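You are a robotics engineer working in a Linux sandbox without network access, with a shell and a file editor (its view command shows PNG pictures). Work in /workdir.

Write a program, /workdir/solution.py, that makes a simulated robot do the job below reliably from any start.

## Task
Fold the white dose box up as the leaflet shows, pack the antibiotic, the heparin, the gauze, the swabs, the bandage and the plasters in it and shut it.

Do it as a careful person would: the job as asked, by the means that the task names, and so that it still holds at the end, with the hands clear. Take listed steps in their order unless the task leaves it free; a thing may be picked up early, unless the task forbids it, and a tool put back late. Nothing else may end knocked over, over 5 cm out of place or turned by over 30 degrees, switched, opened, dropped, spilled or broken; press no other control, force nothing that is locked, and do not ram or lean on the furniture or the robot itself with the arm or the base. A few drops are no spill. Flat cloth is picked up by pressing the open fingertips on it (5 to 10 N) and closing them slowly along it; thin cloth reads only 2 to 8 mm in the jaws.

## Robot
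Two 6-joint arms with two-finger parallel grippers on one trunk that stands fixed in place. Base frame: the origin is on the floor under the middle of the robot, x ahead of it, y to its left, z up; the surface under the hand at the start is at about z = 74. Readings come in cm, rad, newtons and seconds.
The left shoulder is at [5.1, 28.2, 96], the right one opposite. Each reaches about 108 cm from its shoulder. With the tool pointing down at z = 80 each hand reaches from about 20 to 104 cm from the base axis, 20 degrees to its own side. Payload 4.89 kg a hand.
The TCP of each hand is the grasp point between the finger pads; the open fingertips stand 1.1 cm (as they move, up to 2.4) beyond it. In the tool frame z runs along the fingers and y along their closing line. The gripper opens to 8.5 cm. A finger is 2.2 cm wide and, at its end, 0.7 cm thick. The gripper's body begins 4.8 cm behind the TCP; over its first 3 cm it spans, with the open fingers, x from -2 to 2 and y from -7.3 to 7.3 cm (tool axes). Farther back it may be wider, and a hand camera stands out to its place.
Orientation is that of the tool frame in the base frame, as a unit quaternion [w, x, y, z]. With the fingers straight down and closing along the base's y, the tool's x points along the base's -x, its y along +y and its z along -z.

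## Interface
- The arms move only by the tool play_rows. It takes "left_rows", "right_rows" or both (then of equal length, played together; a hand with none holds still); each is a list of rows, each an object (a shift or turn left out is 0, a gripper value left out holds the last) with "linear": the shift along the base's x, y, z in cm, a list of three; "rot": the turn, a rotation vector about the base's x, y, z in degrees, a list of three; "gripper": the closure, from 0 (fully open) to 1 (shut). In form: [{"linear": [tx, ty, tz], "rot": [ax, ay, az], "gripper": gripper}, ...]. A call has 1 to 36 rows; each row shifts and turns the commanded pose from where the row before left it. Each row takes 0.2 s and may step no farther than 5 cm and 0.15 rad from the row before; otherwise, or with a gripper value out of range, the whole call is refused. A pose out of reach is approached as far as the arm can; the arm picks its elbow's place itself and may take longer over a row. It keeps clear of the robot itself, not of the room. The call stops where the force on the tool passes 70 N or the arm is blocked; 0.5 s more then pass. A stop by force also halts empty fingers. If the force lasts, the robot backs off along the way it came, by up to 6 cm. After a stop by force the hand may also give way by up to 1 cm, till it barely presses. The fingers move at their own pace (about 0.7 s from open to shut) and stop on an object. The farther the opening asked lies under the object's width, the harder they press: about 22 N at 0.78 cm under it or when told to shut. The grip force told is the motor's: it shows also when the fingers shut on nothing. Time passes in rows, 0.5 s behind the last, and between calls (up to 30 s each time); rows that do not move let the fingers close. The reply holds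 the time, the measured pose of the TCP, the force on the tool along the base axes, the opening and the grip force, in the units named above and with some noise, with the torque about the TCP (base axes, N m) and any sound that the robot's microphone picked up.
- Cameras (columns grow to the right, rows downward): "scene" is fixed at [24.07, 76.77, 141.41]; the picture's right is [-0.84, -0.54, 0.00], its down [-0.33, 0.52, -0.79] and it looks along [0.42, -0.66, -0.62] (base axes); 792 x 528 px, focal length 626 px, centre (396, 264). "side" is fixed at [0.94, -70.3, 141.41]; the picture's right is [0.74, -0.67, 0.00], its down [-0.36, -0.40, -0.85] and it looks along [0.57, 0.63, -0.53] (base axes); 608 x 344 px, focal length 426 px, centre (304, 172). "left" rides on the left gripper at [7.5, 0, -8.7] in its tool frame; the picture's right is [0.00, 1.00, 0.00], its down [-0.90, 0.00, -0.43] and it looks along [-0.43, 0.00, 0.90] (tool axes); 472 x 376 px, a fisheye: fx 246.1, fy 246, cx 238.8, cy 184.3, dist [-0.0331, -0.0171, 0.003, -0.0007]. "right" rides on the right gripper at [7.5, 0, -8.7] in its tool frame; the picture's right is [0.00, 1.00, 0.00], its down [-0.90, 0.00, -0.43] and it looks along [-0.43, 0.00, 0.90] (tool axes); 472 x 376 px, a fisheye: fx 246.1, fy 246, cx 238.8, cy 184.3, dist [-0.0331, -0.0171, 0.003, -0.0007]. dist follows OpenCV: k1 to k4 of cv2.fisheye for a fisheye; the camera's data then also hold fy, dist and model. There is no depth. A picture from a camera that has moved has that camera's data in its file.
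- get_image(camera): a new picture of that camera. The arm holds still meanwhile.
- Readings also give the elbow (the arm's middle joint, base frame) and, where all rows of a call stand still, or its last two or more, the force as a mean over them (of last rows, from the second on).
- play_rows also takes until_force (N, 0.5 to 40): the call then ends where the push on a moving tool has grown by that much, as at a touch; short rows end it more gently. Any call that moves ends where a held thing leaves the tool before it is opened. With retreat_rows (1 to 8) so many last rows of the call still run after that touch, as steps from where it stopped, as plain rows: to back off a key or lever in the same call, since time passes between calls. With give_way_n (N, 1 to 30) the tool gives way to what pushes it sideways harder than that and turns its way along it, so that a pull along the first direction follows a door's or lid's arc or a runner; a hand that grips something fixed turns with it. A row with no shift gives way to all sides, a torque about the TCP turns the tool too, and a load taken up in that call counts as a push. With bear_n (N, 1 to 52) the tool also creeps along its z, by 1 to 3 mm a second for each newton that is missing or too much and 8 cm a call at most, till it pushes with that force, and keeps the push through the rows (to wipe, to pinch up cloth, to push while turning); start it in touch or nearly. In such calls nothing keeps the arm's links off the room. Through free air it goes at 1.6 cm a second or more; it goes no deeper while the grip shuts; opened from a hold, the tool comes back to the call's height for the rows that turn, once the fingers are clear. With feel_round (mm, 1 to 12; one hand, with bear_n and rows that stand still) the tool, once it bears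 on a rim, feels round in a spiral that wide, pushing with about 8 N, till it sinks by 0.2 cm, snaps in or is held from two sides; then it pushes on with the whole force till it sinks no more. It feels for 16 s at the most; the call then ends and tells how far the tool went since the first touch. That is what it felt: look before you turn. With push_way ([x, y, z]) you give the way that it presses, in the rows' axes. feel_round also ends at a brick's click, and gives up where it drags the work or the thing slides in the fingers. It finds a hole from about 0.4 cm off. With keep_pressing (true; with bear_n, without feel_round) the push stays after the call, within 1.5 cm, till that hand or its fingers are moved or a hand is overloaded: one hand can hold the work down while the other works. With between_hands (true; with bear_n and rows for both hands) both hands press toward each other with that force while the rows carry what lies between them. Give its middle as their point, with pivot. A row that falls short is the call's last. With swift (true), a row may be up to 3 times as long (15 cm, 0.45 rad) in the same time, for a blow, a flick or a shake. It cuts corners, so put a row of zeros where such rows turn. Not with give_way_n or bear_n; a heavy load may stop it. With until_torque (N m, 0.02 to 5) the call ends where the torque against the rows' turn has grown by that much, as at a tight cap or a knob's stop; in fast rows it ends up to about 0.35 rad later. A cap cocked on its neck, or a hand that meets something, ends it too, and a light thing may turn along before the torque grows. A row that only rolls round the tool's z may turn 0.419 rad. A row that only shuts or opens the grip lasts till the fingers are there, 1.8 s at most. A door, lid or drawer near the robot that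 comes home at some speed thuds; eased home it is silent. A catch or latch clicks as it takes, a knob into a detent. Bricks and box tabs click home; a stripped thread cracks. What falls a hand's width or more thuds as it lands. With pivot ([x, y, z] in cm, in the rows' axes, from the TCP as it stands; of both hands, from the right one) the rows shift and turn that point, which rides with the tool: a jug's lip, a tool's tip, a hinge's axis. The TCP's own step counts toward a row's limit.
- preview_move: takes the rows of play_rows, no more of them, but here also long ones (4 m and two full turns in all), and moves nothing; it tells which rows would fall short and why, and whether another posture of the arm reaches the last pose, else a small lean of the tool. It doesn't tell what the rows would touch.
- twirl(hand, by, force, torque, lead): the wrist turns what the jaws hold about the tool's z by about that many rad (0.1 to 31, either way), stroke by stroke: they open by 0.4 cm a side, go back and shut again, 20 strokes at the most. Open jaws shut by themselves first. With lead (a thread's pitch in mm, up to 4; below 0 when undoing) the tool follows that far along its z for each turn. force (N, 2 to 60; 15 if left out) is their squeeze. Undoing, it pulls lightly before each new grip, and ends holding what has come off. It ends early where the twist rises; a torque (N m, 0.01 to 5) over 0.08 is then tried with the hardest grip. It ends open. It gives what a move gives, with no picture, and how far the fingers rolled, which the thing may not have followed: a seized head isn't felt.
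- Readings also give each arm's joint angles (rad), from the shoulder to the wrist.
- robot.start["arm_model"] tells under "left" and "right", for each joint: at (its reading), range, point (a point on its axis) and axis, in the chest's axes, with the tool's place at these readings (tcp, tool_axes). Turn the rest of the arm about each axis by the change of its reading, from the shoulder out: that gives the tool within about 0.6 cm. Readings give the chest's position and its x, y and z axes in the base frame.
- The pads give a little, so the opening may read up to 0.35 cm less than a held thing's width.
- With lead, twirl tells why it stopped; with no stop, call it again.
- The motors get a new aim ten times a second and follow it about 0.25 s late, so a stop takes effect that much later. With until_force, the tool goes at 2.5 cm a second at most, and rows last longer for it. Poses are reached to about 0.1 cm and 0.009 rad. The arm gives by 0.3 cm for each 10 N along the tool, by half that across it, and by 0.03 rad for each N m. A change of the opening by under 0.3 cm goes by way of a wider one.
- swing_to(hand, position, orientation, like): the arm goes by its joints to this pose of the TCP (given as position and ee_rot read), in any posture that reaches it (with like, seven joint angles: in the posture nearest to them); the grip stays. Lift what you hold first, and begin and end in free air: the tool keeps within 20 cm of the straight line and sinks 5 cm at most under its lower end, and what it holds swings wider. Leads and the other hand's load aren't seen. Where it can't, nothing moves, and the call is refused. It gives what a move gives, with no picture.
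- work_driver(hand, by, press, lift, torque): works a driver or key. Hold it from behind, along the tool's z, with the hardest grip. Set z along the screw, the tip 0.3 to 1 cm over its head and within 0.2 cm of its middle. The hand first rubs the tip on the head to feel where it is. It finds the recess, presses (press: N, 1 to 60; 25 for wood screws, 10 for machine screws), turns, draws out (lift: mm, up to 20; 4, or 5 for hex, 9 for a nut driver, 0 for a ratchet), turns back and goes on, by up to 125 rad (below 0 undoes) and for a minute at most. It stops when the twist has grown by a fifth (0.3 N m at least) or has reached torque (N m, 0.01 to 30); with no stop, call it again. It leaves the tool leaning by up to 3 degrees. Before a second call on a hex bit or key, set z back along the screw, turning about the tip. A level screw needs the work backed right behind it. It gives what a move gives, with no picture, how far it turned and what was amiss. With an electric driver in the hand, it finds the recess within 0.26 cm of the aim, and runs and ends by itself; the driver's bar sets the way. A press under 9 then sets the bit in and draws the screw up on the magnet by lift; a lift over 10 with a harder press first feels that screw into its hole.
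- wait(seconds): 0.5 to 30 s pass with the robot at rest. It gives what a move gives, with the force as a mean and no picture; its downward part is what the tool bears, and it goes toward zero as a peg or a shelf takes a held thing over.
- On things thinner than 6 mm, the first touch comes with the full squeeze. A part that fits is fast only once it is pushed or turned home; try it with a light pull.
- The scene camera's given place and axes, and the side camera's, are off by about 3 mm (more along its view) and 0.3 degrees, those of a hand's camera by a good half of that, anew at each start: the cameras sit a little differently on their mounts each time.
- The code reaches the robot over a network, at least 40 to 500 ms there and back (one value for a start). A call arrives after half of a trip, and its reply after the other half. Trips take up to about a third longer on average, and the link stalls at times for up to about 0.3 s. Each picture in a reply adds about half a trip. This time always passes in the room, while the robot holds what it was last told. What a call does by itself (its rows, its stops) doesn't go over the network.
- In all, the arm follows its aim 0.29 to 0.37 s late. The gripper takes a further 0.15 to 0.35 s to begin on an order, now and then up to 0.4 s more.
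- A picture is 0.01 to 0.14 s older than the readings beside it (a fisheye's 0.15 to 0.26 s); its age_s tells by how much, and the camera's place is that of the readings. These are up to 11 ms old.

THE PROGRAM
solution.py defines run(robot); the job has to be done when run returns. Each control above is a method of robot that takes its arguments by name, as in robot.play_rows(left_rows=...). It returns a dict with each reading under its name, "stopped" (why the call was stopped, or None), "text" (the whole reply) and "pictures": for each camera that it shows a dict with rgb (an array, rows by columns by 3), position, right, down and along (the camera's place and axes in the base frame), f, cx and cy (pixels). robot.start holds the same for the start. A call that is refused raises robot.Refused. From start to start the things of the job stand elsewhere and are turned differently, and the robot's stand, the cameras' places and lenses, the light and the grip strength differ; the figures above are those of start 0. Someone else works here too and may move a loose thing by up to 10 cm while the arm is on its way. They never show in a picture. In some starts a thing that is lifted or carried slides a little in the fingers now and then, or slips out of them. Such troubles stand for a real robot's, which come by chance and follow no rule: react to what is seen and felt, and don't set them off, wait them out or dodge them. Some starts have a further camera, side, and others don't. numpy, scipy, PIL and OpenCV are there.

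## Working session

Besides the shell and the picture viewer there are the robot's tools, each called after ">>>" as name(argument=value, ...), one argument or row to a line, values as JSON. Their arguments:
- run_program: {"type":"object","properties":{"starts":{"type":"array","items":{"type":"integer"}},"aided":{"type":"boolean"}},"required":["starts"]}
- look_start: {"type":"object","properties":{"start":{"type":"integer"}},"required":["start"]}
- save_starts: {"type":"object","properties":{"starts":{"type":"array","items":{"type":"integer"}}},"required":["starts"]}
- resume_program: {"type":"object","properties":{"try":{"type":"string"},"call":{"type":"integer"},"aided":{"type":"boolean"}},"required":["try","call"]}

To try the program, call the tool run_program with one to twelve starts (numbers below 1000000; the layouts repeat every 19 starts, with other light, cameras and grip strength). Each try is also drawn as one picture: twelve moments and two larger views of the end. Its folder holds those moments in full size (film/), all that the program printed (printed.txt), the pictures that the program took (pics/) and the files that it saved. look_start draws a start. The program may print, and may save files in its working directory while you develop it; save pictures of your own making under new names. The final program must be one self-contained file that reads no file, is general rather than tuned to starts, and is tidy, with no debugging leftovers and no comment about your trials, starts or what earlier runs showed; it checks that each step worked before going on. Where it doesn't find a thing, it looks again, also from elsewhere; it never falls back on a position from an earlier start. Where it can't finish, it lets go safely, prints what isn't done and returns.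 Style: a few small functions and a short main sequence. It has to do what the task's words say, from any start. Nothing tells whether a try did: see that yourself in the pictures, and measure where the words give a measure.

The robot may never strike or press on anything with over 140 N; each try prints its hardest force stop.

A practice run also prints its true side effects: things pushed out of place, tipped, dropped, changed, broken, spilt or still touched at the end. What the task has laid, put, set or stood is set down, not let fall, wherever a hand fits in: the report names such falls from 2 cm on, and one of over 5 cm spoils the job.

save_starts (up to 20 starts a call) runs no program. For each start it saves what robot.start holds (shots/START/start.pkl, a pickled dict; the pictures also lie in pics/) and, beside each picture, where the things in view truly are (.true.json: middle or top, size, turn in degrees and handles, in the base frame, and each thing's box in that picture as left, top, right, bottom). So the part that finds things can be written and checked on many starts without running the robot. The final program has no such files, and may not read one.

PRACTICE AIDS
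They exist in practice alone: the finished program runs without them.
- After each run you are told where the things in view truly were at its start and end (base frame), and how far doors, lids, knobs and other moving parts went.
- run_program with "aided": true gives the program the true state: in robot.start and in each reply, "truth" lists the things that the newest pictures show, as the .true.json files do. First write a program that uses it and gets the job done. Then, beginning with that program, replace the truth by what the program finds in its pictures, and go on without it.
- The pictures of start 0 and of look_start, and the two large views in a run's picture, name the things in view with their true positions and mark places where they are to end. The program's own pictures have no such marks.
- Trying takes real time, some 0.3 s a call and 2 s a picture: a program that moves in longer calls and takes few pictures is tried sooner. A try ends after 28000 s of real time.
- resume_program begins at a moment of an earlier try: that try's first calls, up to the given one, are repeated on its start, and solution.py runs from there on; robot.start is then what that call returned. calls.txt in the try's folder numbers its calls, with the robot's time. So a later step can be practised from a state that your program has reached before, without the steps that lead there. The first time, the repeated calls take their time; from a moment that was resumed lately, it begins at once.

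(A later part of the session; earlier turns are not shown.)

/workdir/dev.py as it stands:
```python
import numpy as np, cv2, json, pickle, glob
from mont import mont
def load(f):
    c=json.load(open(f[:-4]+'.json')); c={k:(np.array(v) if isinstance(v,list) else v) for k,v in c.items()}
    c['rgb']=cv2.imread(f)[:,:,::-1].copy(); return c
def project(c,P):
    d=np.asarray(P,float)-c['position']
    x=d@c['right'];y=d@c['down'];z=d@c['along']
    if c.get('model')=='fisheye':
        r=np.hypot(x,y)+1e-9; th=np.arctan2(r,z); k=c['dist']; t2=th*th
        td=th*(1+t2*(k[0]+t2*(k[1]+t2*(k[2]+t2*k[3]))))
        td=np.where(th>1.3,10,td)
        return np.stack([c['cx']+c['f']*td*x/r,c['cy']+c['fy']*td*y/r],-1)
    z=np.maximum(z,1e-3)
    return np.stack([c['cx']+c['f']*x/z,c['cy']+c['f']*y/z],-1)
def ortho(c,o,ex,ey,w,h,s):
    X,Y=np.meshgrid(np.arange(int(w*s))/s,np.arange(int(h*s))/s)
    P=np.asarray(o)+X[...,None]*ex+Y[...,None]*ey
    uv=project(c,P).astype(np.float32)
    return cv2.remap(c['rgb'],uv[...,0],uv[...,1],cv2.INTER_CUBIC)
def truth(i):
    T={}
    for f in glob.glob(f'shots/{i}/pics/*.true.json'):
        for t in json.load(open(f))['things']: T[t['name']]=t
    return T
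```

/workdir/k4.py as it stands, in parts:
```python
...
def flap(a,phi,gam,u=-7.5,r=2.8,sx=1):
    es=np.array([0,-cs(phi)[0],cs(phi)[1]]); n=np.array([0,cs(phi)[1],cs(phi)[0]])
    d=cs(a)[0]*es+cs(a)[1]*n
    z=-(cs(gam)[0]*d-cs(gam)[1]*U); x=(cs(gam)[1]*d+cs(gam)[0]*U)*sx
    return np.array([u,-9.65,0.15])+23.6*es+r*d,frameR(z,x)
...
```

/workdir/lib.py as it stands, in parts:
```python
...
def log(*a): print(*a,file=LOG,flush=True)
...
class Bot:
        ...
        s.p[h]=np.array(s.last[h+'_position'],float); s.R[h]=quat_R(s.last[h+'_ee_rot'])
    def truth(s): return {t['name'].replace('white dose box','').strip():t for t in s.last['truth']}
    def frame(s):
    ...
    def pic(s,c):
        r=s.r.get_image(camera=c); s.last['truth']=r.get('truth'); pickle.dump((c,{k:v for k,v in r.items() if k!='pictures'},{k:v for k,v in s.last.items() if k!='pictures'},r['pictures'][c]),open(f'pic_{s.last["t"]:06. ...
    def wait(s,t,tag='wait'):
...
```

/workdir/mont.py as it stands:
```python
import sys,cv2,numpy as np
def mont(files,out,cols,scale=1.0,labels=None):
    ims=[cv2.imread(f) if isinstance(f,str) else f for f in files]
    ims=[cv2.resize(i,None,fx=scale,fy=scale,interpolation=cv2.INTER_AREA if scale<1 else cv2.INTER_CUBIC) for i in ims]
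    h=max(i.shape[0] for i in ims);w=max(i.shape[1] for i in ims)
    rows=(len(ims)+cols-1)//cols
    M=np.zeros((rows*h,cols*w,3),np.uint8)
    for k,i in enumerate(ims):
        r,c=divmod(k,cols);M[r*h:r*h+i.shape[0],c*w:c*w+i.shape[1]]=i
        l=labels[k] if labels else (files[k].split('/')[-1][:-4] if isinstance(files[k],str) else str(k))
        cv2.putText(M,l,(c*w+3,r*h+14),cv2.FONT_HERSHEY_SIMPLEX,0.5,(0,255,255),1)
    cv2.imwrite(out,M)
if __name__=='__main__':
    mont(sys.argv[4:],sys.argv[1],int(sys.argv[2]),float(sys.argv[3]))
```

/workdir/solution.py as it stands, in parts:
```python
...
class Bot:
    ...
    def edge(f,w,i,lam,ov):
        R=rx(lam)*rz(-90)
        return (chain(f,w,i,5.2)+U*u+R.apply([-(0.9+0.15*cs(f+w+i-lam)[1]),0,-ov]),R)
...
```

```bash
mkdir -p /workdir/src && cd /workdir && cat > src/a_head.py <<'EOF'
"""Fold the white dose box, pack the six packs in it and shut it.

Lengths are in cm, angles in degrees. The box frame has its origin under the middle of the
box's floor; U points along the front wall, away from the robot, V to the front wall.
"""
import cv2
import numpy as np
from scipy.spatial.transform import Rotation as Rot

TABLE = 74.0
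CARD = 0.3
TIP = 2.4                       # from the TCP to the end of the shut fingers
PAD = (1.1, 0.7)                # half width and half thickness of the shut fingers' end
JAWS = 8.5
U, V, UP = np.eye(3)
DOWN = Rot.from_quat([0, 1, 0, 0])

# Half of the flat blank's outline (u > 0), panel by panel, from the front to the lid's flap.
FRONT_EDGE = [(0, 20.85), (4.3, 20.85), (4.6, 21.15), (7.7, 21.15), (8.0, 20.85), (10.6, 20.85), (10.9, 15.65)]
SIDE_EDGE = [(11.6, 15.3), (15.3, 15.3), (16.4, 13.4), (16.5, 0), (16.4, -13.4), (15.3, -15.3), (11.6, -15.3)]
WING_EDGE = [(10.75, -15.65), (11.95, -16.0), (13.15, -17.2), (15.3, -20.4), (15.3, -31.0), (10.75, -32.7)]
FLAP_EDGE = [(10.3, -33.25), (9.1, -38.0), (0, -38.0)]

# name: hue range, size, place in the box (u, v, direction of the long side)
PACKS = {
    'antibiotic': ((39, 70), (7.0, 3.6, 2.2), (1.0, 4.0, 90)),
    'heparin': ((195, 232), (8.0, 3.2, 2.0), (1.0, -4.2, 90)),
    'gauze': ((105, 158), (8.0, 4.2, 2.0), (-5.6, 3.3, 0)),
    'swabs': ((-20, 12), (5.4, 4.8, 2.2), (6.6, 3.3, 0)),
    'bandage': ((14, 38), (6.0, 4.0, 2.4), (6.6, -3.7, 0)),
    'plasters': ((240, 285), (7.5, 4.5, 1.8), (-5.6, -3.7, 0)),
}


class Failed(Exception):
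    """A step that did not work and that the program cannot mend."""


# ---------------------------------------------------------------- geometry

def vec(*values):
    return np.array(values, float)


def cs(angle):
    return np.cos(np.radians(angle)), np.sin(np.radians(angle))


def rx(angle):
    return Rot.from_euler('x', angle, degrees=True)


def ry(angle):
    return Rot.from_euler('y', angle, degrees=True)


def rz(angle):
    return Rot.from_euler('z', angle, degrees=True)


def wrap(angle, period=180):
    return (angle + period / 2) % period - period / 2


class Frame:
    """A place and a turn on the table."""

    def __init__(self, x=0.0, y=0.0, yaw=0.0):
        self.x, self.y, self.yaw = float(x), float(y), float(yaw)
        self.origin, self.turn = vec(x, y, TABLE), rz(yaw)

    def to_base(self, points):
        return np.asarray(points, float) @ self.turn.as_matrix().T + self.origin

    def to_local(self, points):
        return (np.asarray(points, float) - self.origin) @ self.turn.as_matrix()

    def moved(self, u, v, turn=0.0):
        return Frame(*self.to_base((u, v, 0))[:2], self.yaw + turn)


def outline():
    half = FRONT_EDGE + SIDE_EDGE + WING_EDGE + FLAP_EDGE
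    return np.array([(u, v, CARD) for u, v in half] + [(-u, v, CARD) for u, v in half[::-1]])


def edge_marks(*chains, z=CARD):
    """Points along half outlines and their mirror images, with their outward normals."""
    marks = []
    for chain in chains:
        for a, b in zip(chain, chain[1:]):
            a, b = vec(*a, z), vec(*b, z)
            length = np.linalg.norm(b - a)
            normal = np.cross(UP, b - a) / length
            for share in (np.arange(int(length / 0.8)) + 0.5) / max(1, int(length / 0.8)):
                marks += [((a + (b - a) * share) * flip, normal * flip) for flip in ((1, 1, 1), (-1, 1, 1))]
    return np.array(marks)


EOF
cat > src/b_see.py <<'EOF'
# ---------------------------------------------------------------- seeing

class View:
    """One picture of a hand camera, with the colour cast taken out."""

    def __init__(self, picture, gains=None):
        self.cam = picture
        self.eye = np.asarray(picture['position'], float)
        rgb = np.asarray(picture['rgb'], np.float32)
        level = rgb.mean(axis=2)
        lit = level > 0.6 * np.percentile(level, 70)
        self.gains = gains if gains is not None else np.median(level[lit, None] / (rgb[lit] + 1), axis=0)
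        self.rgb = (rgb * self.gains).astype(np.float32)

    def pixels(self, points):
        cam = self.cam
        x, y, z = ((points - self.eye) @ np.asarray(cam[axis]) for axis in ('right', 'down', 'along'))
        r = np.hypot(x, y) + 1e-9
        angle = np.arctan2(r, z)
        if cam.get('model') == 'fisheye':
            spread = angle * np.polyval([*cam['dist'][::-1], 1], angle ** 2)
        else:
            spread = np.tan(np.minimum(angle, 1.5))
        spread = np.where(angle < 0.98, spread, 50) / r
        return cam['cx'] + cam['f'] * spread * x, cam['cy'] + cam.get('fy', cam['f']) * spread * y

    def colours(self, points):
        """The colours seen at a grid of points; black outside the picture."""
        col, row = self.pixels(np.asarray(points, float))
        return cv2.remap(self.rgb, col.astype(np.float32), row.astype(np.float32), cv2.INTER_LINEAR)

    def levels(self, points):
        return self.colours(points).mean(axis=-1)


class Grid:
    """Square cells over a part of the table; rows run along x and columns along y."""

    def __init__(self, x0, x1, y0, y1, cell):
        self.cell, self.corner = cell, vec(x0, y0)
        self.x, self.y = np.meshgrid(np.arange(x0, x1, cell), np.arange(y0, y1, cell), indexing='ij')

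    def points(self, height):
        return np.stack([self.x, self.y, np.full_like(self.x, TABLE + height)], axis=-1)

    def fill(self, polygon):
        mask = np.zeros(self.x.shape, np.uint8)
        cells = (np.asarray(polygon)[:, :2] - self.corner)[:, ::-1] / self.cell
        cv2.fillPoly(mask, [np.round(cells * 16).astype(np.int32)], 1, shift=4)
        return mask > 0

    def distance(self, mask):
        return cv2.distanceTransform((~mask).astype(np.uint8), cv2.DIST_L2, 5) * self.cell


def workspace(cell=0.5):
    return Grid(25, 115, -70, 70, cell)


def whiteness(view, grid):
    """A map of the table: 1 where card is seen, -1 where something darker is, 0 where hidden."""
    level = view.levels(grid.points(CARD))
    shown = level > 0.4 * np.percentile(level[level > 0], 90)
    split = cv2.threshold(np.clip(level[shown], 0, 255).astype(np.uint8), 0, 1, cv2.THRESH_OTSU)[0]
    return np.where(shown, np.where(level > split, 1, -1), 0).astype(np.float32)


def search_blank(views):
    """The rough place of the flat blank: where its shape is white and has a dark border."""
    grid, window = workspace(), Grid(-45, 45, -45, 45, 0.5)
    white = np.clip(sum(whiteness(view, grid) for view in views), -1, 1)
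    white = cv2.copyMakeBorder(white, 90, 89, 90, 89, cv2.BORDER_CONSTANT, value=0)
    best = (-np.inf, None)
    for yaw in range(-60, 61, 2):
        shape = window.fill(Frame(0, 0, yaw).to_base(outline()))
        border = (window.distance(shape) < 2.5) & ~shape
        template = (shape / shape.sum() - border / border.sum()).astype(np.float32)
        _, score, _, (col, row) = cv2.minMaxLoc(cv2.matchTemplate(white, template, cv2.TM_CCORR))
        if score > best[0]:
            best = (score, Frame(grid.x[row, col], grid.y[row, col], yaw))
    return best[1]


def edge_offsets(view, frame, marks, reach):
    """How far outside each mark the picture steps from card to table; NaN where it does not."""
    steps = np.arange(-reach - 0.4, reach + 0.41, 0.05)
    points = marks[:, None, 0] + steps[None, :, None] * marks[:, None, 1]
    level = cv2.GaussianBlur(view.levels(frame.to_base(points)), (7, 1), 1.2) + 1
    fall = np.log(level[:, 6:-10] / level[:, 10:-6])
    rows, at = np.arange(len(marks)), fall.argmax(axis=1)
    contrast = level[rows, at + 16] / level[rows, at]
    return np.where((contrast > 0.36) & (contrast < 0.86), steps[at + 8], np.nan)


def fit_frame(views, frame, marks, reach=1.5, offsets=edge_offsets):
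    """Move the frame till the marks lie on the pictures' edges. Returns it and the share that do."""
    slope = np.c_[marks[:, 1, :2], np.cross(marks[:, 0], marks[:, 1])[:, 2]]
    slope = np.tile(slope, (len(views), 1))
    for reach in (reach, reach, reach / 2, 0.6, 0.5):
        offset = np.concatenate([offsets(view, frame, marks, reach) for view in views])
        seen, step = np.isfinite(offset), np.zeros(3)
        for width in np.geomspace(reach, 0.12, 8):
            weight = (1 + ((offset[seen] - slope[seen] @ step) / width) ** 2) ** -2
            normal = slope[seen].T * weight
            step = np.linalg.solve(normal @ slope[seen] + np.diag([0.2, 0.2, 40]), normal @ offset[seen])
        frame = frame.moved(step[0], step[1], np.degrees(step[2]))
    agree = np.abs(offset - slope @ step) < 0.25
    return frame, agree.reshape(len(views), -1).any(axis=0).mean()


def pack_colour(view, grid, name):
    """Maps at the height of the pack's top: where its colour is seen, and where a white label."""
    (low, high), size, _ = PACKS[name]
    rgb = view.colours(grid.points(size[2]))
    hue, saturation, value = np.moveaxis(cv2.cvtColor(rgb, cv2.COLOR_RGB2HSV), 2, 0)
    coloured = ((hue - low) % 360 < high - low) & (saturation > 0.3) & (value > 45)
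    return cv2.morphologyEx(coloured.astype(np.uint8), cv2.MORPH_OPEN, np.ones((2, 2))), (saturation < 0.2) & (value > 90)


def pack_in(view, grid, name, slack):
    """The pack's frame (U along its long side), if a labelled patch of its colour and size is seen."""
    size = vec(*PACKS[name][1][:2])
    coloured, label = pack_colour(view, grid, name)
    joined = (grid.distance(coloured > 0) < 1.3).astype(np.uint8)
    count, patches = cv2.connectedComponents(joined)
    best = (slack, None)
    for index in range(1, count):
        patch = (patches == index) & (coloured > 0)
        if not 3 < patch.sum() * grid.cell ** 2 < 70:
            continue
        points = np.c_[grid.x[patch], grid.y[patch]].astype(np.float32)
        centre, sides, yaw = cv2.minAreaRect(points)
        if sides[0] < sides[1]:
            sides, yaw = sides[::-1], yaw + 90
        misfit = np.abs(sides - size).max()
        if misfit < best[0] and label[grid.fill(cv2.convexHull(points)[:, 0])].mean() > 0.08:
            best = (misfit, Frame(*centre, wrap(yaw)))
    return best[1]


EOF
cat > t1.py <<'EOF'
import pickle,time,sys
exec(open('src/a_head.py').read()+open('src/b_see.py').read())
from dev import truth,mont
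ims=[]
M=edge_marks(FRONT_EDGE,SIDE_EDGE,WING_EDGE,FLAP_EDGE)
for i in range(19):
    s=pickle.load(open(f'shots/{i}/start.pkl','rb')); T=truth(i); t0=time.time()
    vs=[View(s['pictures'][c]) for c in('left','right')]
    f0=search_blank(vs); f,q=fit_frame(vs,f0,M,2)
    b=T['white dose box']; B=Frame(*b['centre'][:2],b['yaw']%360-180)
    o=''
    g=workspace(0.25)
    for n in PACKS:
        for v in vs:
            p=pack_in(v,g,n,3)
            o+=' -' if p is None else ' %.1f'%np.hypot(p.x-T[n]['centre'][0],p.y-T[n]['centre'][1])
        o+=' |'
    print(i,'%.2f %.2f %.1f'%(*B.to_local(f0.origin)[:2],f0.yaw-B.yaw),'| %.2f %.2f %.1f q%.2f'%(*B.to_local(f.origin)[:2],f.yaw-B.yaw,q),'|',o,'%.1f'%(time.time()-t0))
    if i in(0,5,12):
        G=Grid(-20,20,-42,24,0.1)
        for v in vs:
            im=v.colours(f.to_base(G.points(0.3)-[0,0,74]))[:,:,::-1].clip(0,255).astype(np.uint8).copy()
            for p in M[:,0]: cv2.circle(im,(int(round((p[1]+42)*10)),int(round((p[0]+20)*10))),1,(0,0,255),-1)
            ims.append(im)
mont(ims,'v/a.png',2,1)
EOF
python3 t1.py
```

```text
0 0.22 -0.04 -1.0 | 0.13 -0.08 -0.2 q0.94 |  1.3 1.9 | 1.3 2.3 | 1.3 2.3 | 1.2 0.9 | - 0.5 | - 0.7 | 0.3
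1 0.20 -0.30 0.0 | 0.08 -0.27 0.4 q0.64 |  0.3 - | 1.2 - | 0.6 - | - 0.5 | - 2.4 | - 0.5 | 0.2
2 0.13 -0.38 -1.0 | -0.10 -0.26 -0.3 q0.95 |  1.5 - | 1.2 2.5 | 0.7 - | 3.1 0.5 | - 0.7 | 3.3 0.8 | 0.2
3 -0.47 0.48 -1.0 | -0.37 0.17 -0.5 q0.94 |  0.4 - | 1.0 - | 2.5 - | - 1.0 | - 1.1 | - 1.3 | 0.2
4 -0.15 -0.33 -1.0 | -0.09 -0.29 -0.3 q0.88 |  1.0 - | 1.2 1.4 | 1.4 2.2 | - - | - 0.7 | - - | 0.2
5 -0.46 -0.33 -1.0 | -0.01 -0.14 -0.1 q0.84 |  0.3 - | 1.6 - | 1.6 - | - 0.5 | 1.2 0.2 | - - | 0.3
6 -0.55 -0.20 1.0 | -0.30 -0.29 0.0 q0.91 |  - - | - - | 0.6 - | - - | - 2.6 | - 1.1 | 0.2
7 -0.43 -0.25 1.0 | -0.12 0.06 0.4 q0.94 |  0.3 - | 0.4 - | 2.0 - | - 0.3 | - 0.7 | - 0.4 | 0.2
8 -0.06 0.19 1.0 | -0.04 -0.27 -0.6 q0.75 |  0.3 - | 1.0 - | 0.7 3.0 | - - | - 1.2 | - 2.9 | 0.2
9 0.07 -0.12 -1.0 | -0.10 0.02 -0.1 q0.91 |  0.9 - | 1.9 - | - - | 1.8 0.4 | - 0.6 | - - | 0.2
10 0.07 0.50 0.0 | 0.05 0.27 0.2 q0.76 |  1.4 - | 0.1 - | - - | - 2.2 | - - | - - | 0.2
11 -0.18 -0.13 0.0 | -0.22 -0.07 -0.3 q0.92 |  1.1 - | 1.1 2.7 | 1.9 5.9 | - 2.8 | - 0.5 | - 1.3 | 0.2
12 -0.49 -0.13 -1.0 | -0.06 -0.12 -0.5 q0.90 |  0.1 - | 1.1 4.9 | 0.4 3.2 | - 0.1 | - 0.6 | - 1.1 | 0.2
13 0.27 0.36 -1.0 | 0.05 -0.17 -0.7 q0.74 |  0.3 - | 0.1 - | 0.8 - | - 0.4 | - 0.7 | - 0.8 | 0.3
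14 -0.13 -0.25 0.0 | 0.01 -0.29 0.1 q0.89 |  0.3 - | 0.5 - | 1.2 - | - 0.4 | - 0.3 | - 1.5 | 0.2
15 -0.59 0.14 0.0 | -0.20 0.14 -0.3 q0.95 |  0.3 - | - - | 1.2 - | - - | - 0.7 | - - | 0.3
16 -0.21 -0.09 0.0 | -0.09 -0.08 -0.4 q0.87 |  0.2 0.8 | 1.7 - | - 2.7 | - 1.9 | 2.4 0.5 | - 1.9 | 0.2
17 -0.26 -0.25 0.0 | -0.11 0.03 -0.7 q0.92 |  0.2 - | 1.4 - | 0.8 3.0 | - 0.3 | - 1.7 | - 2.1 | 0.3
18 -0.02 -0.10 -1.0 | -0.07 0.05 0.1 q0.93 |  0.2 - | 1.0 - | 1.5 - | - 1.0 | - 2.9 | 1.6 0.4 | 0.2
```

View /workdir/v/a.png

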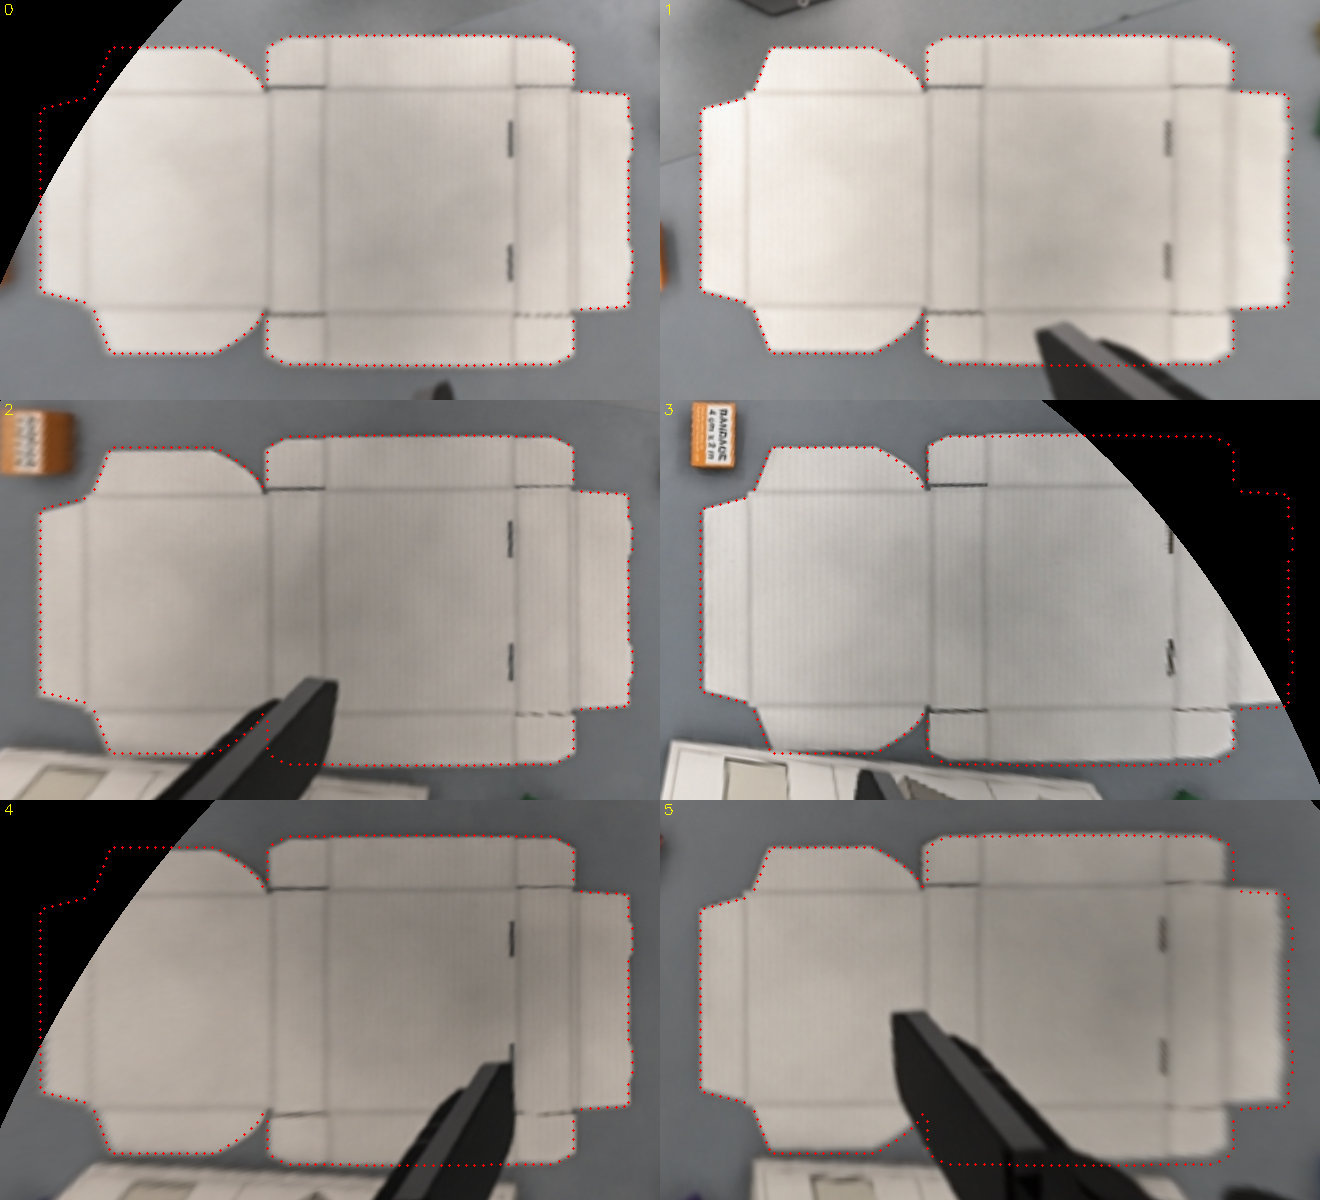

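```bash
cd /workdir && cat > t2.py <<'EOF'
from dev import *
ims=[]
for i in (2,5,9,17,12,16,14,7,3):
    c=load(f'shots/{i}/pics/000_scene.png')
    im=ortho(c,[120,80,74],np.array([0,-1,0]),np.array([-1,0,0]),160,90,3.6)[:,:,::-1].copy()
    for y in(-70,-60,60,70): cv2.line(im,(int((80-y)*3.6),0),(int((80-y)*3.6),324),(0,255,255),1)
    T=truth(i)
    for n in('antibiotic','heparin','gauze','swabs','bandage','plasters'):
        x,y=T[n]['centre'][:2]; cv2.circle(im,(int((80-y)*3.6),int((120-x)*3.6)),int(7.3*3.6),(0,0,255),1)
    ims.append(im)
mont(ims,'v/a.png',3,1,[str(i) for i in (2,5,9,17,12,16,14,7,3)])
EOF
python3 t2.py
```

```text
(no output)
```

View /workdir/v/a.png

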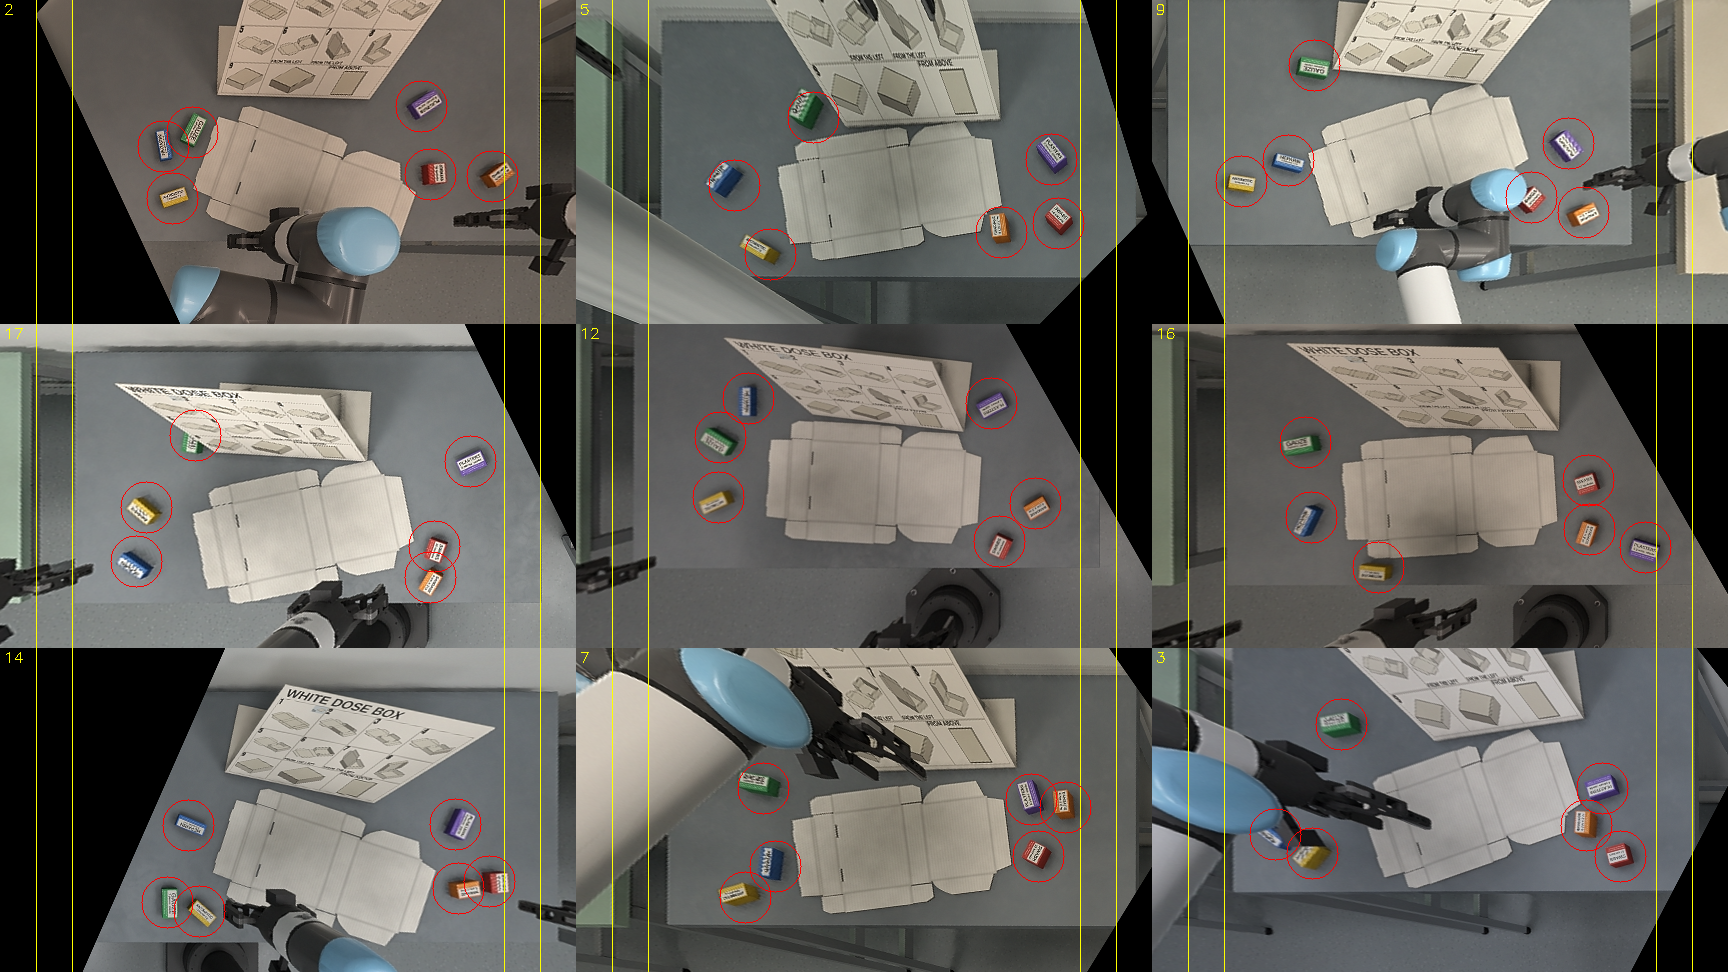

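```bash
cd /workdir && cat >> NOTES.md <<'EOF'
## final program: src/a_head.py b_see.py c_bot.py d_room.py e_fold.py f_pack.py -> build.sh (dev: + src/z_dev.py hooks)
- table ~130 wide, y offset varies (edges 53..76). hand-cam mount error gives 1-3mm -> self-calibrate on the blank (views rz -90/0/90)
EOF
python3 - <<'EOF'
s=open('/workdir/src/a_head.py').read()
s=s.replace("JAWS = 8.5\n","JAWS = 8.5\nEYE = (7.5, 11.1)               # the hand camera: beside the fingers, above their end\nHANDS = {'left': 1, 'right': -1}\n")
s=s.replace("""# name: hue range""","""RIM_EDGE = [(0, 9.8), (11.3, 9.8), (11.3, -9.0)]
# Half of the room that the blank and the fingers need on the table.
WORK_EDGE = [(0, 26), (4, 26), (12.5, 22.5), (21, 16), (21, -16), (19.5, -30), (11, -39.5), (4, -42), (0, -42)]

# name: hue range""").replace("(0, -38.0)]\n\nRIM","(0, -38.0)]\nRIM")
s=s.replace('''def outline():
    half = FRONT_EDGE + SIDE_EDGE + WING_EDGE + FLAP_EDGE
    return np.array([(u, v, CARD) for u, v in half] + [(-u, v, CARD) for u, v in half[::-1]])
''','''def mirrored(half):
    return np.array([(u, v, 0) for u, v in half] + [(-u, v, 0) for u, v in half[::-1]])
''')
s=s.rstrip('\n')+'''


BLANK = mirrored(FRONT_EDGE + SIDE_EDGE + WING_EDGE + FLAP_EDGE)
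WORK = mirrored(WORK_EDGE)
FLAT_MARKS = edge_marks(FRONT_EDGE, SIDE_EDGE, WING_EDGE, FLAP_EDGE)
END_MARKS = edge_marks(FRONT_EDGE, WING_EDGE, FLAP_EDGE)
LID_MARKS = edge_marks(WING_EDGE, FLAP_EDGE)
RIM_MARKS = edge_marks(RIM_EDGE, z=5.55)


'''
open('/workdir/src/a_head.py','w').write(s)
EOF
cat > src/b_see.py <<'EOF'
# ---------------------------------------------------------------- seeing

class View:
    """One picture of a hand camera, with the colour cast and the mount's error taken out."""

    def __init__(self, hand, picture, gains=None, mount=np.zeros(6)):
        self.hand, self.cam = hand, picture
        axes = np.array([picture[axis] for axis in ('right', 'down', 'along')], float)
        self.eye = np.asarray(picture['position'], float) + mount[:3] @ axes
        self.axes = Rot.from_rotvec(mount[3:] @ axes).apply(axes)
        rgb = np.asarray(picture['rgb'], np.float32)
        level = rgb.mean(axis=2)
        lit = level > 0.6 * np.percentile(level, 70)
        self.gains = np.median(level[lit, None] / (rgb[lit] + 1), axis=0) if gains is None else gains
        self.rgb = (rgb * self.gains).astype(np.float32)

    def colours(self, points):
        """The colours seen at a grid of points; black outside the picture."""
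        cam = self.cam
        x, y, z = np.moveaxis((points - self.eye) @ self.axes.T, -1, 0)
        r = np.hypot(x, y) + 1e-9
        angle = np.arctan2(r, z)
        if cam.get('model') == 'fisheye':
            spread = angle * np.polyval([*cam['dist'][::-1], 1], angle ** 2)
        else:
            spread = np.tan(np.minimum(angle, 1.5))
        spread = np.where(angle < 0.98, spread, 50) / r
        col, row = cam['cx'] + cam['f'] * spread * x, cam['cy'] + cam.get('fy', cam['f']) * spread * y
        return cv2.remap(self.rgb, col.astype(np.float32), row.astype(np.float32), cv2.INTER_LINEAR)

    def levels(self, points):
        return self.colours(points).mean(axis=-1)


class Grid:
    """Square cells over a part of the table; rows run along x and columns along y."""

    def __init__(self, x0, x1, y0, y1, cell):
        self.cell, self.corner = cell, vec(x0, y0)
        self.x, self.y = np.meshgrid(np.arange(x0, x1, cell), np.arange(y0, y1, cell), indexing='ij')

    @classmethod
    def around(cls, place, radius, cell):
        return cls(place.x - radius, place.x + radius, place.y - radius, place.y + radius, cell)

    def points(self, height):
        return np.stack([self.x, self.y, np.full_like(self.x, TABLE + height)], axis=-1)

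    def index(self, points):
        cells = np.round((np.asarray(points)[..., :2] - self.corner) / self.cell).astype(int)
        return tuple(np.moveaxis(np.clip(cells, 0, np.array(self.x.shape) - 1), -1, 0))

    def fill(self, polygon):
        mask = np.zeros(self.x.shape, np.uint8)
        cells = (np.asarray(polygon)[:, :2] - self.corner)[:, ::-1] / self.cell
        cv2.fillPoly(mask, [np.round(cells * 16).astype(np.int32)], 1, shift=4)
        return mask > 0

    def distance(self, mask):
        return cv2.distanceTransform((~mask).astype(np.uint8), cv2.DIST_L2, 5) * self.cell


ROOM = Grid(25, 120, -80, 80, 0.5)


def whiteness(view, grid, height=CARD):
    """A map: 1 where card is seen, -1 where the darker table is, 0 where the robot hides it."""
    level = view.levels(grid.points(height))
    if not level.any():
        return level
    shown = level > 0.4 * np.percentile(level[level > 0], 90)
    split = cv2.threshold(np.clip(level[shown], 0, 255).astype(np.uint8), 0, 1, cv2.THRESH_OTSU)[0]
    return np.where(shown, np.where(level > split, 1, -1), 0).astype(np.float32)


def search_frame(views, marks):
    """The rough frame in which the marks have card on their inside and table on their outside."""
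    white = np.clip(sum(whiteness(view, ROOM, marks[0, 0, 2]) for view in views), -1, 1)
    white = cv2.copyMakeBorder(white, 90, 89, 90, 89, cv2.BORDER_CONSTANT, value=0)
    window, best = Grid(-45, 45, -45, 45, ROOM.cell), (-np.inf, None)
    for yaw in range(-60, 61, 2):
        template = np.zeros(window.x.shape, np.float32)
        for out in (-2, -1.25, -0.5, 0.5, 1.25, 2):
            points = Frame(0, 0, yaw).to_base(marks[:, 0] + out * marks[:, 1])
            np.add.at(template, window.index(points), -np.sign(out))
        _, score, _, (col, row) = cv2.minMaxLoc(cv2.matchTemplate(white, template, cv2.TM_CCORR))
        if score > best[0]:
            best = (score, Frame(ROOM.x[row, col], ROOM.y[row, col], yaw))
    return best[1]


def edge_offsets(view, frame, marks, reach):
    """How far outside each mark the picture steps from card to table; NaN where it does not."""
    steps = np.arange(-reach - 0.4, reach + 0.41, 0.05)
    points = marks[:, None, 0] + steps[None, :, None] * marks[:, None, 1]
    level = cv2.GaussianBlur(view.levels(frame.to_base(points)), (7, 1), 1.2) + 1
    rows, at = np.arange(len(marks)), (level[:, 6:-10] / level[:, 10:-6]).argmax(axis=1)
    contrast = level[rows, at + 16] / level[rows, at]
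    return np.where((contrast > 0.36) & (contrast < 0.86), steps[at + 8], np.nan)


def robust_solve(slope, offset, prior, reach):
    """Least squares that gives up, little by little, on the offsets that do not agree."""
    seen, step = np.isfinite(offset), np.zeros(slope.shape[1])
    slope, offset = slope[seen], offset[seen]
    for width in np.geomspace(reach, 0.12, 8):
        weighted = slope.T * (1 + ((offset - slope @ step) / width) ** 2) ** -2
        step = np.linalg.solve(weighted @ slope + np.diag(prior), weighted @ offset)
    return step


def frame_slope(marks):
    return np.c_[marks[:, 1, :2], np.cross(marks[:, 0], marks[:, 1])[:, 2]]


def fit_frame(views, frame, marks):
    """Move the frame till the marks lie on the pictures' edges. Returns it and the share that do."""
    slope = np.tile(frame_slope(marks), (len(views), 1))
    for reach in (2, 2, 1, 0.6, 0.5):
        offset = np.concatenate([edge_offsets(view, frame, marks, reach) for view in views])
        step = robust_solve(slope, offset, (0.2, 0.2, 40), reach)
        frame = frame.moved(step[0], step[1], np.degrees(step[2]))
    agree = np.abs(offset - slope @ step) < 0.25
    return frame, agree.reshape(len(views), -1).any(axis=0).mean()


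def fit_mounts(views, frame):
    """The shift and turn of each camera on its mount, from views of the flat blank from several sides."""
    points, normals = frame.to_base(FLAT_MARKS[:, 0]), frame.turn.apply(FLAT_MARKS[:, 1])
    slopes = []
    for view in views:
        ray = points - view.eye
        shift = normals - UP * ((normals * ray).sum(axis=1) / ray[:, 2])[:, None]
        own = -np.c_[shift @ view.axes.T, np.cross(ray, shift) @ view.axes.T]
        slopes.append(np.hstack([frame_slope(FLAT_MARKS), np.ones((len(ray), 1))]
                                + [own * (hand == view.hand) for hand in HANDS]))
    offset = np.concatenate([edge_offsets(view, frame, FLAT_MARKS, 0.7) for view in views])
    step = robust_solve(np.vstack(slopes), offset, [0.2, 0.2, 40, 1] + ([3] * 3 + [1e4] * 3) * 2, 0.7)
    return dict(zip(HANDS, step[4:].reshape(2, 6)))


def pack_colours(view, grid, name):
    """Maps at the height of the pack's top: where its colour is seen, and where a white label is."""
    (low, high), size, _ = PACKS[name]
    hue, saturation, value = np.moveaxis(cv2.cvtColor(view.colours(grid.points(size[2])), cv2.COLOR_RGB2HSV), 2, 0)
    coloured = ((hue - low) % 360 < high - low) & (saturation > 0.3) & (value > 45)
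    coloured = cv2.erode(cv2.dilate(cv2.erode(coloured.astype(np.uint8), np.ones((2, 2))), np.ones((3, 3))), np.ones((2, 2)),
                         anchor=(0, 0))
    return coloured > 0, (saturation < 0.2) & (value > 90)


def pack_in(views, grid, name, slack):
    """The frame (U along the long side) of the patch of the pack's colour that is most like its size."""
    size, best = vec(*PACKS[name][1][:2]), (slack, None)
    for view in views:
        coloured, label = pack_colours(view, grid, name)
        count, patches = cv2.connectedComponents((grid.distance(coloured) < 1.5).astype(np.uint8))
        for patch in (coloured & (patches == index) for index in range(1, count)):
            if not 3 < patch.sum() * grid.cell ** 2 < 70:
                continue
            points = np.c_[grid.x[patch], grid.y[patch]].astype(np.float32)
            centre, sides, yaw = cv2.minAreaRect(points)
            if sides[0] < sides[1]:
                sides, yaw = sides[::-1], yaw + 90
            labelled = label[grid.fill(cv2.convexHull(points)[:, 0])].mean() > 0.08
            misfit = np.abs(sides - size).max() + (0 if labelled else slack / 2)
            if misfit < best[0]:
                best = (misfit, Frame(*centre, wrap(yaw)))
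    return best[1]


def bare_table(views):
    """The cells of the room that some picture shows as neither white nor coloured nor hidden."""
    bare = np.zeros(ROOM.x.shape, bool)
    for view in views:
        saturation = cv2.cvtColor(view.colours(ROOM.points(0)), cv2.COLOR_RGB2HSV)[..., 1]
        plain = (whiteness(view, ROOM, 0) < 0) & (saturation < 0.25)
        bare |= cv2.morphologyEx(plain.astype(np.uint8), cv2.MORPH_OPEN, np.ones((5, 5))) > 0
    return bare


EOF
python3 - <<'EOF'
s=open('/workdir/src/b_see.py').read()
a=s.index("    coloured = cv2.erode(cv2.dilate"); b=s.index("    return coloured > 0")
s=s[:a]+"    coloured = cv2.medianBlur(coloured.astype(np.uint8), 3)\n"+s[b:]
open('/workdir/src/b_see.py','w').write(s)
EOF
cat > src/c_bot.py <<'EOF'
# ---------------------------------------------------------------- moving

UPRIGHT = Rot.identity()


def closure(opening):
    return float(np.clip(1 - opening / JAWS, 0, 1))


class Bot:
    """The two hands. A pose is the place of the shut fingers' end and their turn from straight down."""

    def __init__(self, robot):
        self.robot, self.state = robot, robot.start
        self.box, self.packs, self.packed = Frame(), {}, []
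        self.aim, self.gains, self.mounts = {}, {}, {hand: np.zeros(6) for hand in HANDS}
        self.sounds = ''
        for hand in HANDS:
            self.sync(hand)

    def call(self, control, **arguments):
        self.state = getattr(self.robot, control)(**arguments)
        self.sounds += ''.join(line for line in self.state['text'].splitlines() if line.startswith('heard'))

    def sync(self, hand, give=0.0):
        """Take the measured pose for the commanded one; give is the arm's yield in cm per newton."""
        w, x, y, z = self.state[hand + '_ee_rot']
        place = vec(*self.state[hand + '_position']) - give * vec(*self.state[hand + '_force'])
        self.aim[hand] = (place, Rot.from_quat([x, y, z, w]))

    def tip(self, hand):
        w, x, y, z = self.state[hand + '_ee_rot']
        return self.box.to_local(self.state[hand + '_position'] + Rot.from_quat([x, y, z, w]).apply(UP * TIP))

    def turn(self, hand):
        return self.box.turn.inv() * self.aim[hand][1] * DOWN.inv()

    def force(self, hand):
        return self.box.turn.inv().apply(self.state[hand + '_force'])

    def opening(self, hand):
        return self.state[hand + '_opening']

    def path(self, hand, poses, step, frame):
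        """The TCP's poses, one for each row, that take the fingers' end straight from pose to pose."""
        rows = [self.aim[hand]]
        for point, turn in poses:
            place, start = rows[-1]
            tip, goal = place + start.apply(UP * TIP), frame.to_base(point)
            swing = (frame.turn * turn * DOWN * start.inv()).as_rotvec()
            count = int(max(1, np.ceil(np.linalg.norm(goal - tip) / step), np.ceil(np.linalg.norm(swing) / 0.14)))
            for share in np.arange(1, count + 1) / count:
                now = Rot.from_rotvec(swing * share) * start
                rows.append((tip + (goal - tip) * share - now.apply(UP * TIP), now))
        return rows[1:]

    def row(self, hand, place, turn, grip):
        row = {'linear': (place - self.aim[hand][0]).tolist(),
               'rot': (turn * self.aim[hand][1].inv()).as_rotvec(degrees=True).tolist()}
        self.aim[hand] = (place, turn)
        return row if grip is None else {**row, 'gripper': float(grip)}

    def move_hands(self, poses, grip=None, step=4.0, frame=None, **options):
        """Move the hands through their poses, with one closure or one for each row. True if stopped."""
        paths = {hand: self.path(hand, poses[hand], step, frame or self.box) for hand in poses}
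        count, grips = max(map(len, paths.values())), np.atleast_1d(grip)
        for first in range(0, count, 36):
            rows = {hand + '_rows': [self.row(hand, *path[min(k, len(path) - 1)], grips[min(k, len(grips) - 1)])
                                     for k in range(first, min(count, first + 36))] for hand, path in paths.items()}
            self.call('play_rows', **rows, **options)
            if self.state['stopped'] or 'out of reach' in self.state['text']:
                for hand in paths:
                    self.sync(hand)
                return True
        return False

    def move(self, hand, poses, grip=None, step=4.0, frame=None, **options):
        return self.move_hands({hand: poses}, grip, step, frame, **options)

    def bear(self, hand, force, way, rows, shift=np.zeros(3), **options):
        """Creep along a way till the hand pushes with that force. Later rows go on from where it got."""
        row = {'linear': self.box.turn.apply(shift / rows).tolist()}
        self.call('play_rows', **{hand + '_rows': [row] * rows}, bear_n=force,
                  push_way=self.box.turn.apply(way).tolist(), **options)

    def hold_down(self, hand, force):
        self.bear(hand, force, -UP, 8, keep_pressing=True)
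        self.sync(hand)

    def rise(self, hand, height, **options):
        tip, turn = self.tip(hand), self.turn(hand)
        if tip[2] < height:
            self.move(hand, [(tip + UP * min(2.5, height - tip[2]), turn), (vec(*tip[:2], height), turn)], **options)
            self.sync(hand)

    def wait(self, seconds):
        self.call('wait', seconds=seconds)

    def view(self, hand):
        picture = self.robot.get_image(camera=hand)['pictures'][hand]
        view = View(hand, picture, self.gains.get(hand), self.mounts[hand])
        self.gains[hand] = view.gains
        return view

    def look(self, eyes, frame=None, grip=1):
        """Pictures with each hand's camera at (u, v, height) and the hand turned by the fourth value."""
        poses = {hand: [(vec(u, v, height) + rz(turn).apply((EYE[0], 0, -EYE[1])), rz(turn))] * 3
                 for hand, (u, v, height, turn) in eyes.items()}
        self.move_hands(poses, grip, frame=frame)
        return [self.view(hand) for hand in eyes]

    def park(self, hand):
        self.rise(hand, 22)
        self.move(hand, [(vec(-4, 40 * HANDS[hand] - 8, 24), UPRIGHT)], grip=1)


def locate(bot, hand, marks, v, height=30):
    """Find the box anew by the marks, looking down on it, and from elsewhere if that fails."""
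    bot.rise(hand, 12)
    for u, higher, turn in ((0, 0, 0), (-4, 4, -40 * HANDS[hand]), (-6, 10, 0)):
        views = bot.look({hand: (u, v, height + higher, turn)})
        box, share = fit_frame(views, bot.box, marks)
        if share < 0.45:
            box, share = fit_frame(views, search_frame(views, marks), marks)
        if share >= 0.45:
            bot.box = box
            return views[0]
    raise Failed('the box is not to be seen')


EOF
cat > src/d_room.py <<'EOF'
# ---------------------------------------------------------------- handling the packs

def hand_for(place):
    return 'left' if place.y > 0 else 'right'


def reach_of(hand, x, y):
    return np.hypot(x - 5.1, y - 28.2 * HANDS[hand])


def survey(bot, hands=HANDS, further=0):
    """Pictures of the table from two places for each hand; further shifts and turns them."""
    for hand in hands:
        bot.rise(hand, 24)
    return [view for x, y in ((52, 20), (68 - 6 * further, 42 + 5 * further))
            for view in bot.look({hand: (x + 4 * further, y * HANDS[hand], 43, 25 * further * HANDS[hand])
                                  for hand in hands}, Frame())]


def find_packs(bot, names, views=()):
    """Note roughly where these packs lie, looking again from other places for those not seen."""
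    for further in (0, 1, -1, 2):
        views = survey(bot, further=further) if further or not views else views
        found = {name: pack_in(views, Grid(30, 115, -75, 75, 0.25), name, 3.5) for name in names}
        bot.packs.update({name: place for name, place in found.items() if place})
        names = [name for name in names if not found[name]]
        if not names:
            return
    raise Failed('not to be seen: ' + ', '.join(names))


def sight_pack(bot, name):
    """Bring a camera right over the pack to see just how it lies. Returns the hand."""
    for _ in range(5):
        place = bot.packs[name]
        hand = hand_for(place)
        x = min(place.x, 84)
        views = bot.look({hand: (x, place.y, 40 if place.x > 76 else 30, 0)}, Frame())
        seen = pack_in(views, Grid.around(place, 18, 0.1), name, 3.5)
        if not seen:
            find_packs(bot, [name])
            continue
        bot.packs[name] = seen
        if np.hypot(seen.x - place.x, seen.y - place.y) < 2.5:
            return hand
    raise Failed(f'the {name} cannot be made out')


def pick(bot, name):
    """Grip the pack across its width and lift it a little. Returns the hand that holds it."""
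    width = PACKS[name][1][1]
    for _ in range(4):
        hand = sight_pack(bot, name)
        place = bot.packs[name]
        bot.move(hand, [(UP * 14, UPRIGHT), (UP * 3.2, UPRIGHT)], closure(width + 1.8), frame=place)
        if not bot.move(hand, [(UP * 0.15, UPRIGHT)], frame=place, until_force=8):
            bot.move(hand, [(UP * 0.15, UPRIGHT)] * 2, 1, frame=place)
            bot.move(hand, [(UP * 3.5, UPRIGHT)], step=1.5, frame=place)
            if holds(bot, hand, name):
                return hand
            bot.move(hand, [(UP * 0.5, UPRIGHT)], frame=place, until_force=4)
        release(bot, hand, width + 1.8)
    raise Failed(f'the {name} cannot be gripped')


def holds(bot, hand, name):
    return abs(bot.opening(hand) - PACKS[name][1][1] + 0.15) < 0.9


def release(bot, hand, opening):
    bot.move(hand, [(bot.tip(hand), bot.turn(hand))] * 2, closure(opening))
    bot.rise(hand, 19)


def set_down(bot, hand, name, place, floor):
    """Lower the held pack till it bears and let go. False if it was lost or met no floor there."""
    bot.move(hand, [(UP * (floor + 3.2), UPRIGHT)], frame=place)
    touched = holds(bot, hand, name) and bot.move(hand, [(UP * (floor - 0.6), UPRIGHT)], step=0.4, frame=place, until_force=4)
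    if not touched or not holds(bot, hand, name):
        return False
    release(bot, hand, bot.opening(hand) + 1.1)
    bot.packs[name] = place
    return True


def footprint(name, place):
    length, width, _ = PACKS[name][1]
    return ROOM.fill(place.to_base([(a * length / 2, b * width / 2, 0) for a, b in ((1, 1), (1, -1), (-1, -1), (-1, 1))]))


def carry(bot, name, spot):
    """Carry a pack low over the table to a free spot."""
    for _ in range(3):
        hand = pick(bot, name)
        start = bot.packs[name]
        if set_down(bot, hand, name, Frame(spot.x, spot.y, start.yaw), 0):
            return
        if holds(bot, hand, name):
            bot.rise(hand, 3.5)
            set_down(bot, hand, name, start, 0)
            break
        bot.rise(hand, 19)
    raise Failed(f'the {name} cannot be moved out of the way')


def slide(bot, name, spot):
    """Draw a pack that is too far off or too near the leaflet to a spot, with a fingertip on its top."""
    hand = sight_pack(bot, name)
    start, top = bot.packs[name], PACKS[name][1][2]
    lean = rx(-15 * HANDS[hand]) * ry(-25)
    begin, end = (vec(place.x, place.y, top) - lowest_corner(lean) for place in (start, spot))
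    bot.move(hand, [(begin + lean.apply(UP * 14), lean), (begin + UP * 1.2, lean)], 1, frame=Frame())
    if bot.move(hand, [(begin - UP * 0.5, lean)], frame=Frame(), until_force=3):
        bot.move(hand, [(begin - UP * 0.25, lean), (end - UP * 0.25, lean)], step=1.0, frame=Frame())
        bot.packs[name] = Frame(spot.x, spot.y, start.yaw)
    tip = bot.tip(hand)
    bot.move(hand, [(tip + bot.turn(hand).apply(UP * 16), bot.turn(hand))])


# ---------------------------------------------------------------- making room

def obstacles(bot, views):
    """The cells taken by the leaflet and whatever else is neither table, blank nor pack."""
    known = ROOM.distance(ROOM.fill(bot.box.to_base(BLANK))) < 1.2
    for name, place in bot.packs.items():
        known |= ROOM.distance(footprint(name, place)) < 2
    beyond = bot.box.to_local(ROOM.points(0))[..., 0] > 5
    taken = ~bare_table(views) & ~known & (beyond | (np.abs(ROOM.y) > 40))
    return cv2.morphologyEx(taken.astype(np.uint8), cv2.MORPH_OPEN, np.ones((5, 5))) > 0


def between(start, end, share):
    return Frame(*(a + (b - a) * share for a, b in ((start.x, end.x), (start.y, end.y), (start.yaw, end.yaw))))


def needed_room(start, end):
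    """The cells that the blank sweeps on its way, and those that the folding takes at its end."""
    swept = np.any([ROOM.fill(between(start, end, share).to_base(BLANK)) for share in np.linspace(0, 1, 8)], axis=0)
    return (ROOM.distance(swept) < 1) | ROOM.fill(end.to_base(WORK))


def in_the_way(bot, room):
    return [name for name, place in bot.packs.items() if (footprint(name, place) & room).any()]


def work_place(bot, taken):
    """Where to fold: square to the robot, in easy reach, clear of the leaflet and of most packs."""
    box = bot.box
    if abs(box.yaw) < 2 and box.x < 71 and 1 < box.y < 13 and not (ROOM.fill(box.to_base(WORK)) & taken).any():
        return box
    middle, options = box.moved(0, -8), []
    for y in range(2, 13, 2):
        for x in np.arange(min(middle.x, 70), 48, -0.5):
            if not (ROOM.fill(Frame(x + 1, y).to_base(WORK)) & taken).any():
                place = Frame(x, y)
                cost = 8 * len(in_the_way(bot, needed_room(box, place))) + np.hypot(x - middle.x, y - 8 - middle.y)
                options.append((cost, y, place))
                break
    if not options:
        raise Failed('there is no room to fold in')
    return min(options)[2]


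def free_spot(bot, name, room, taken, sliding):
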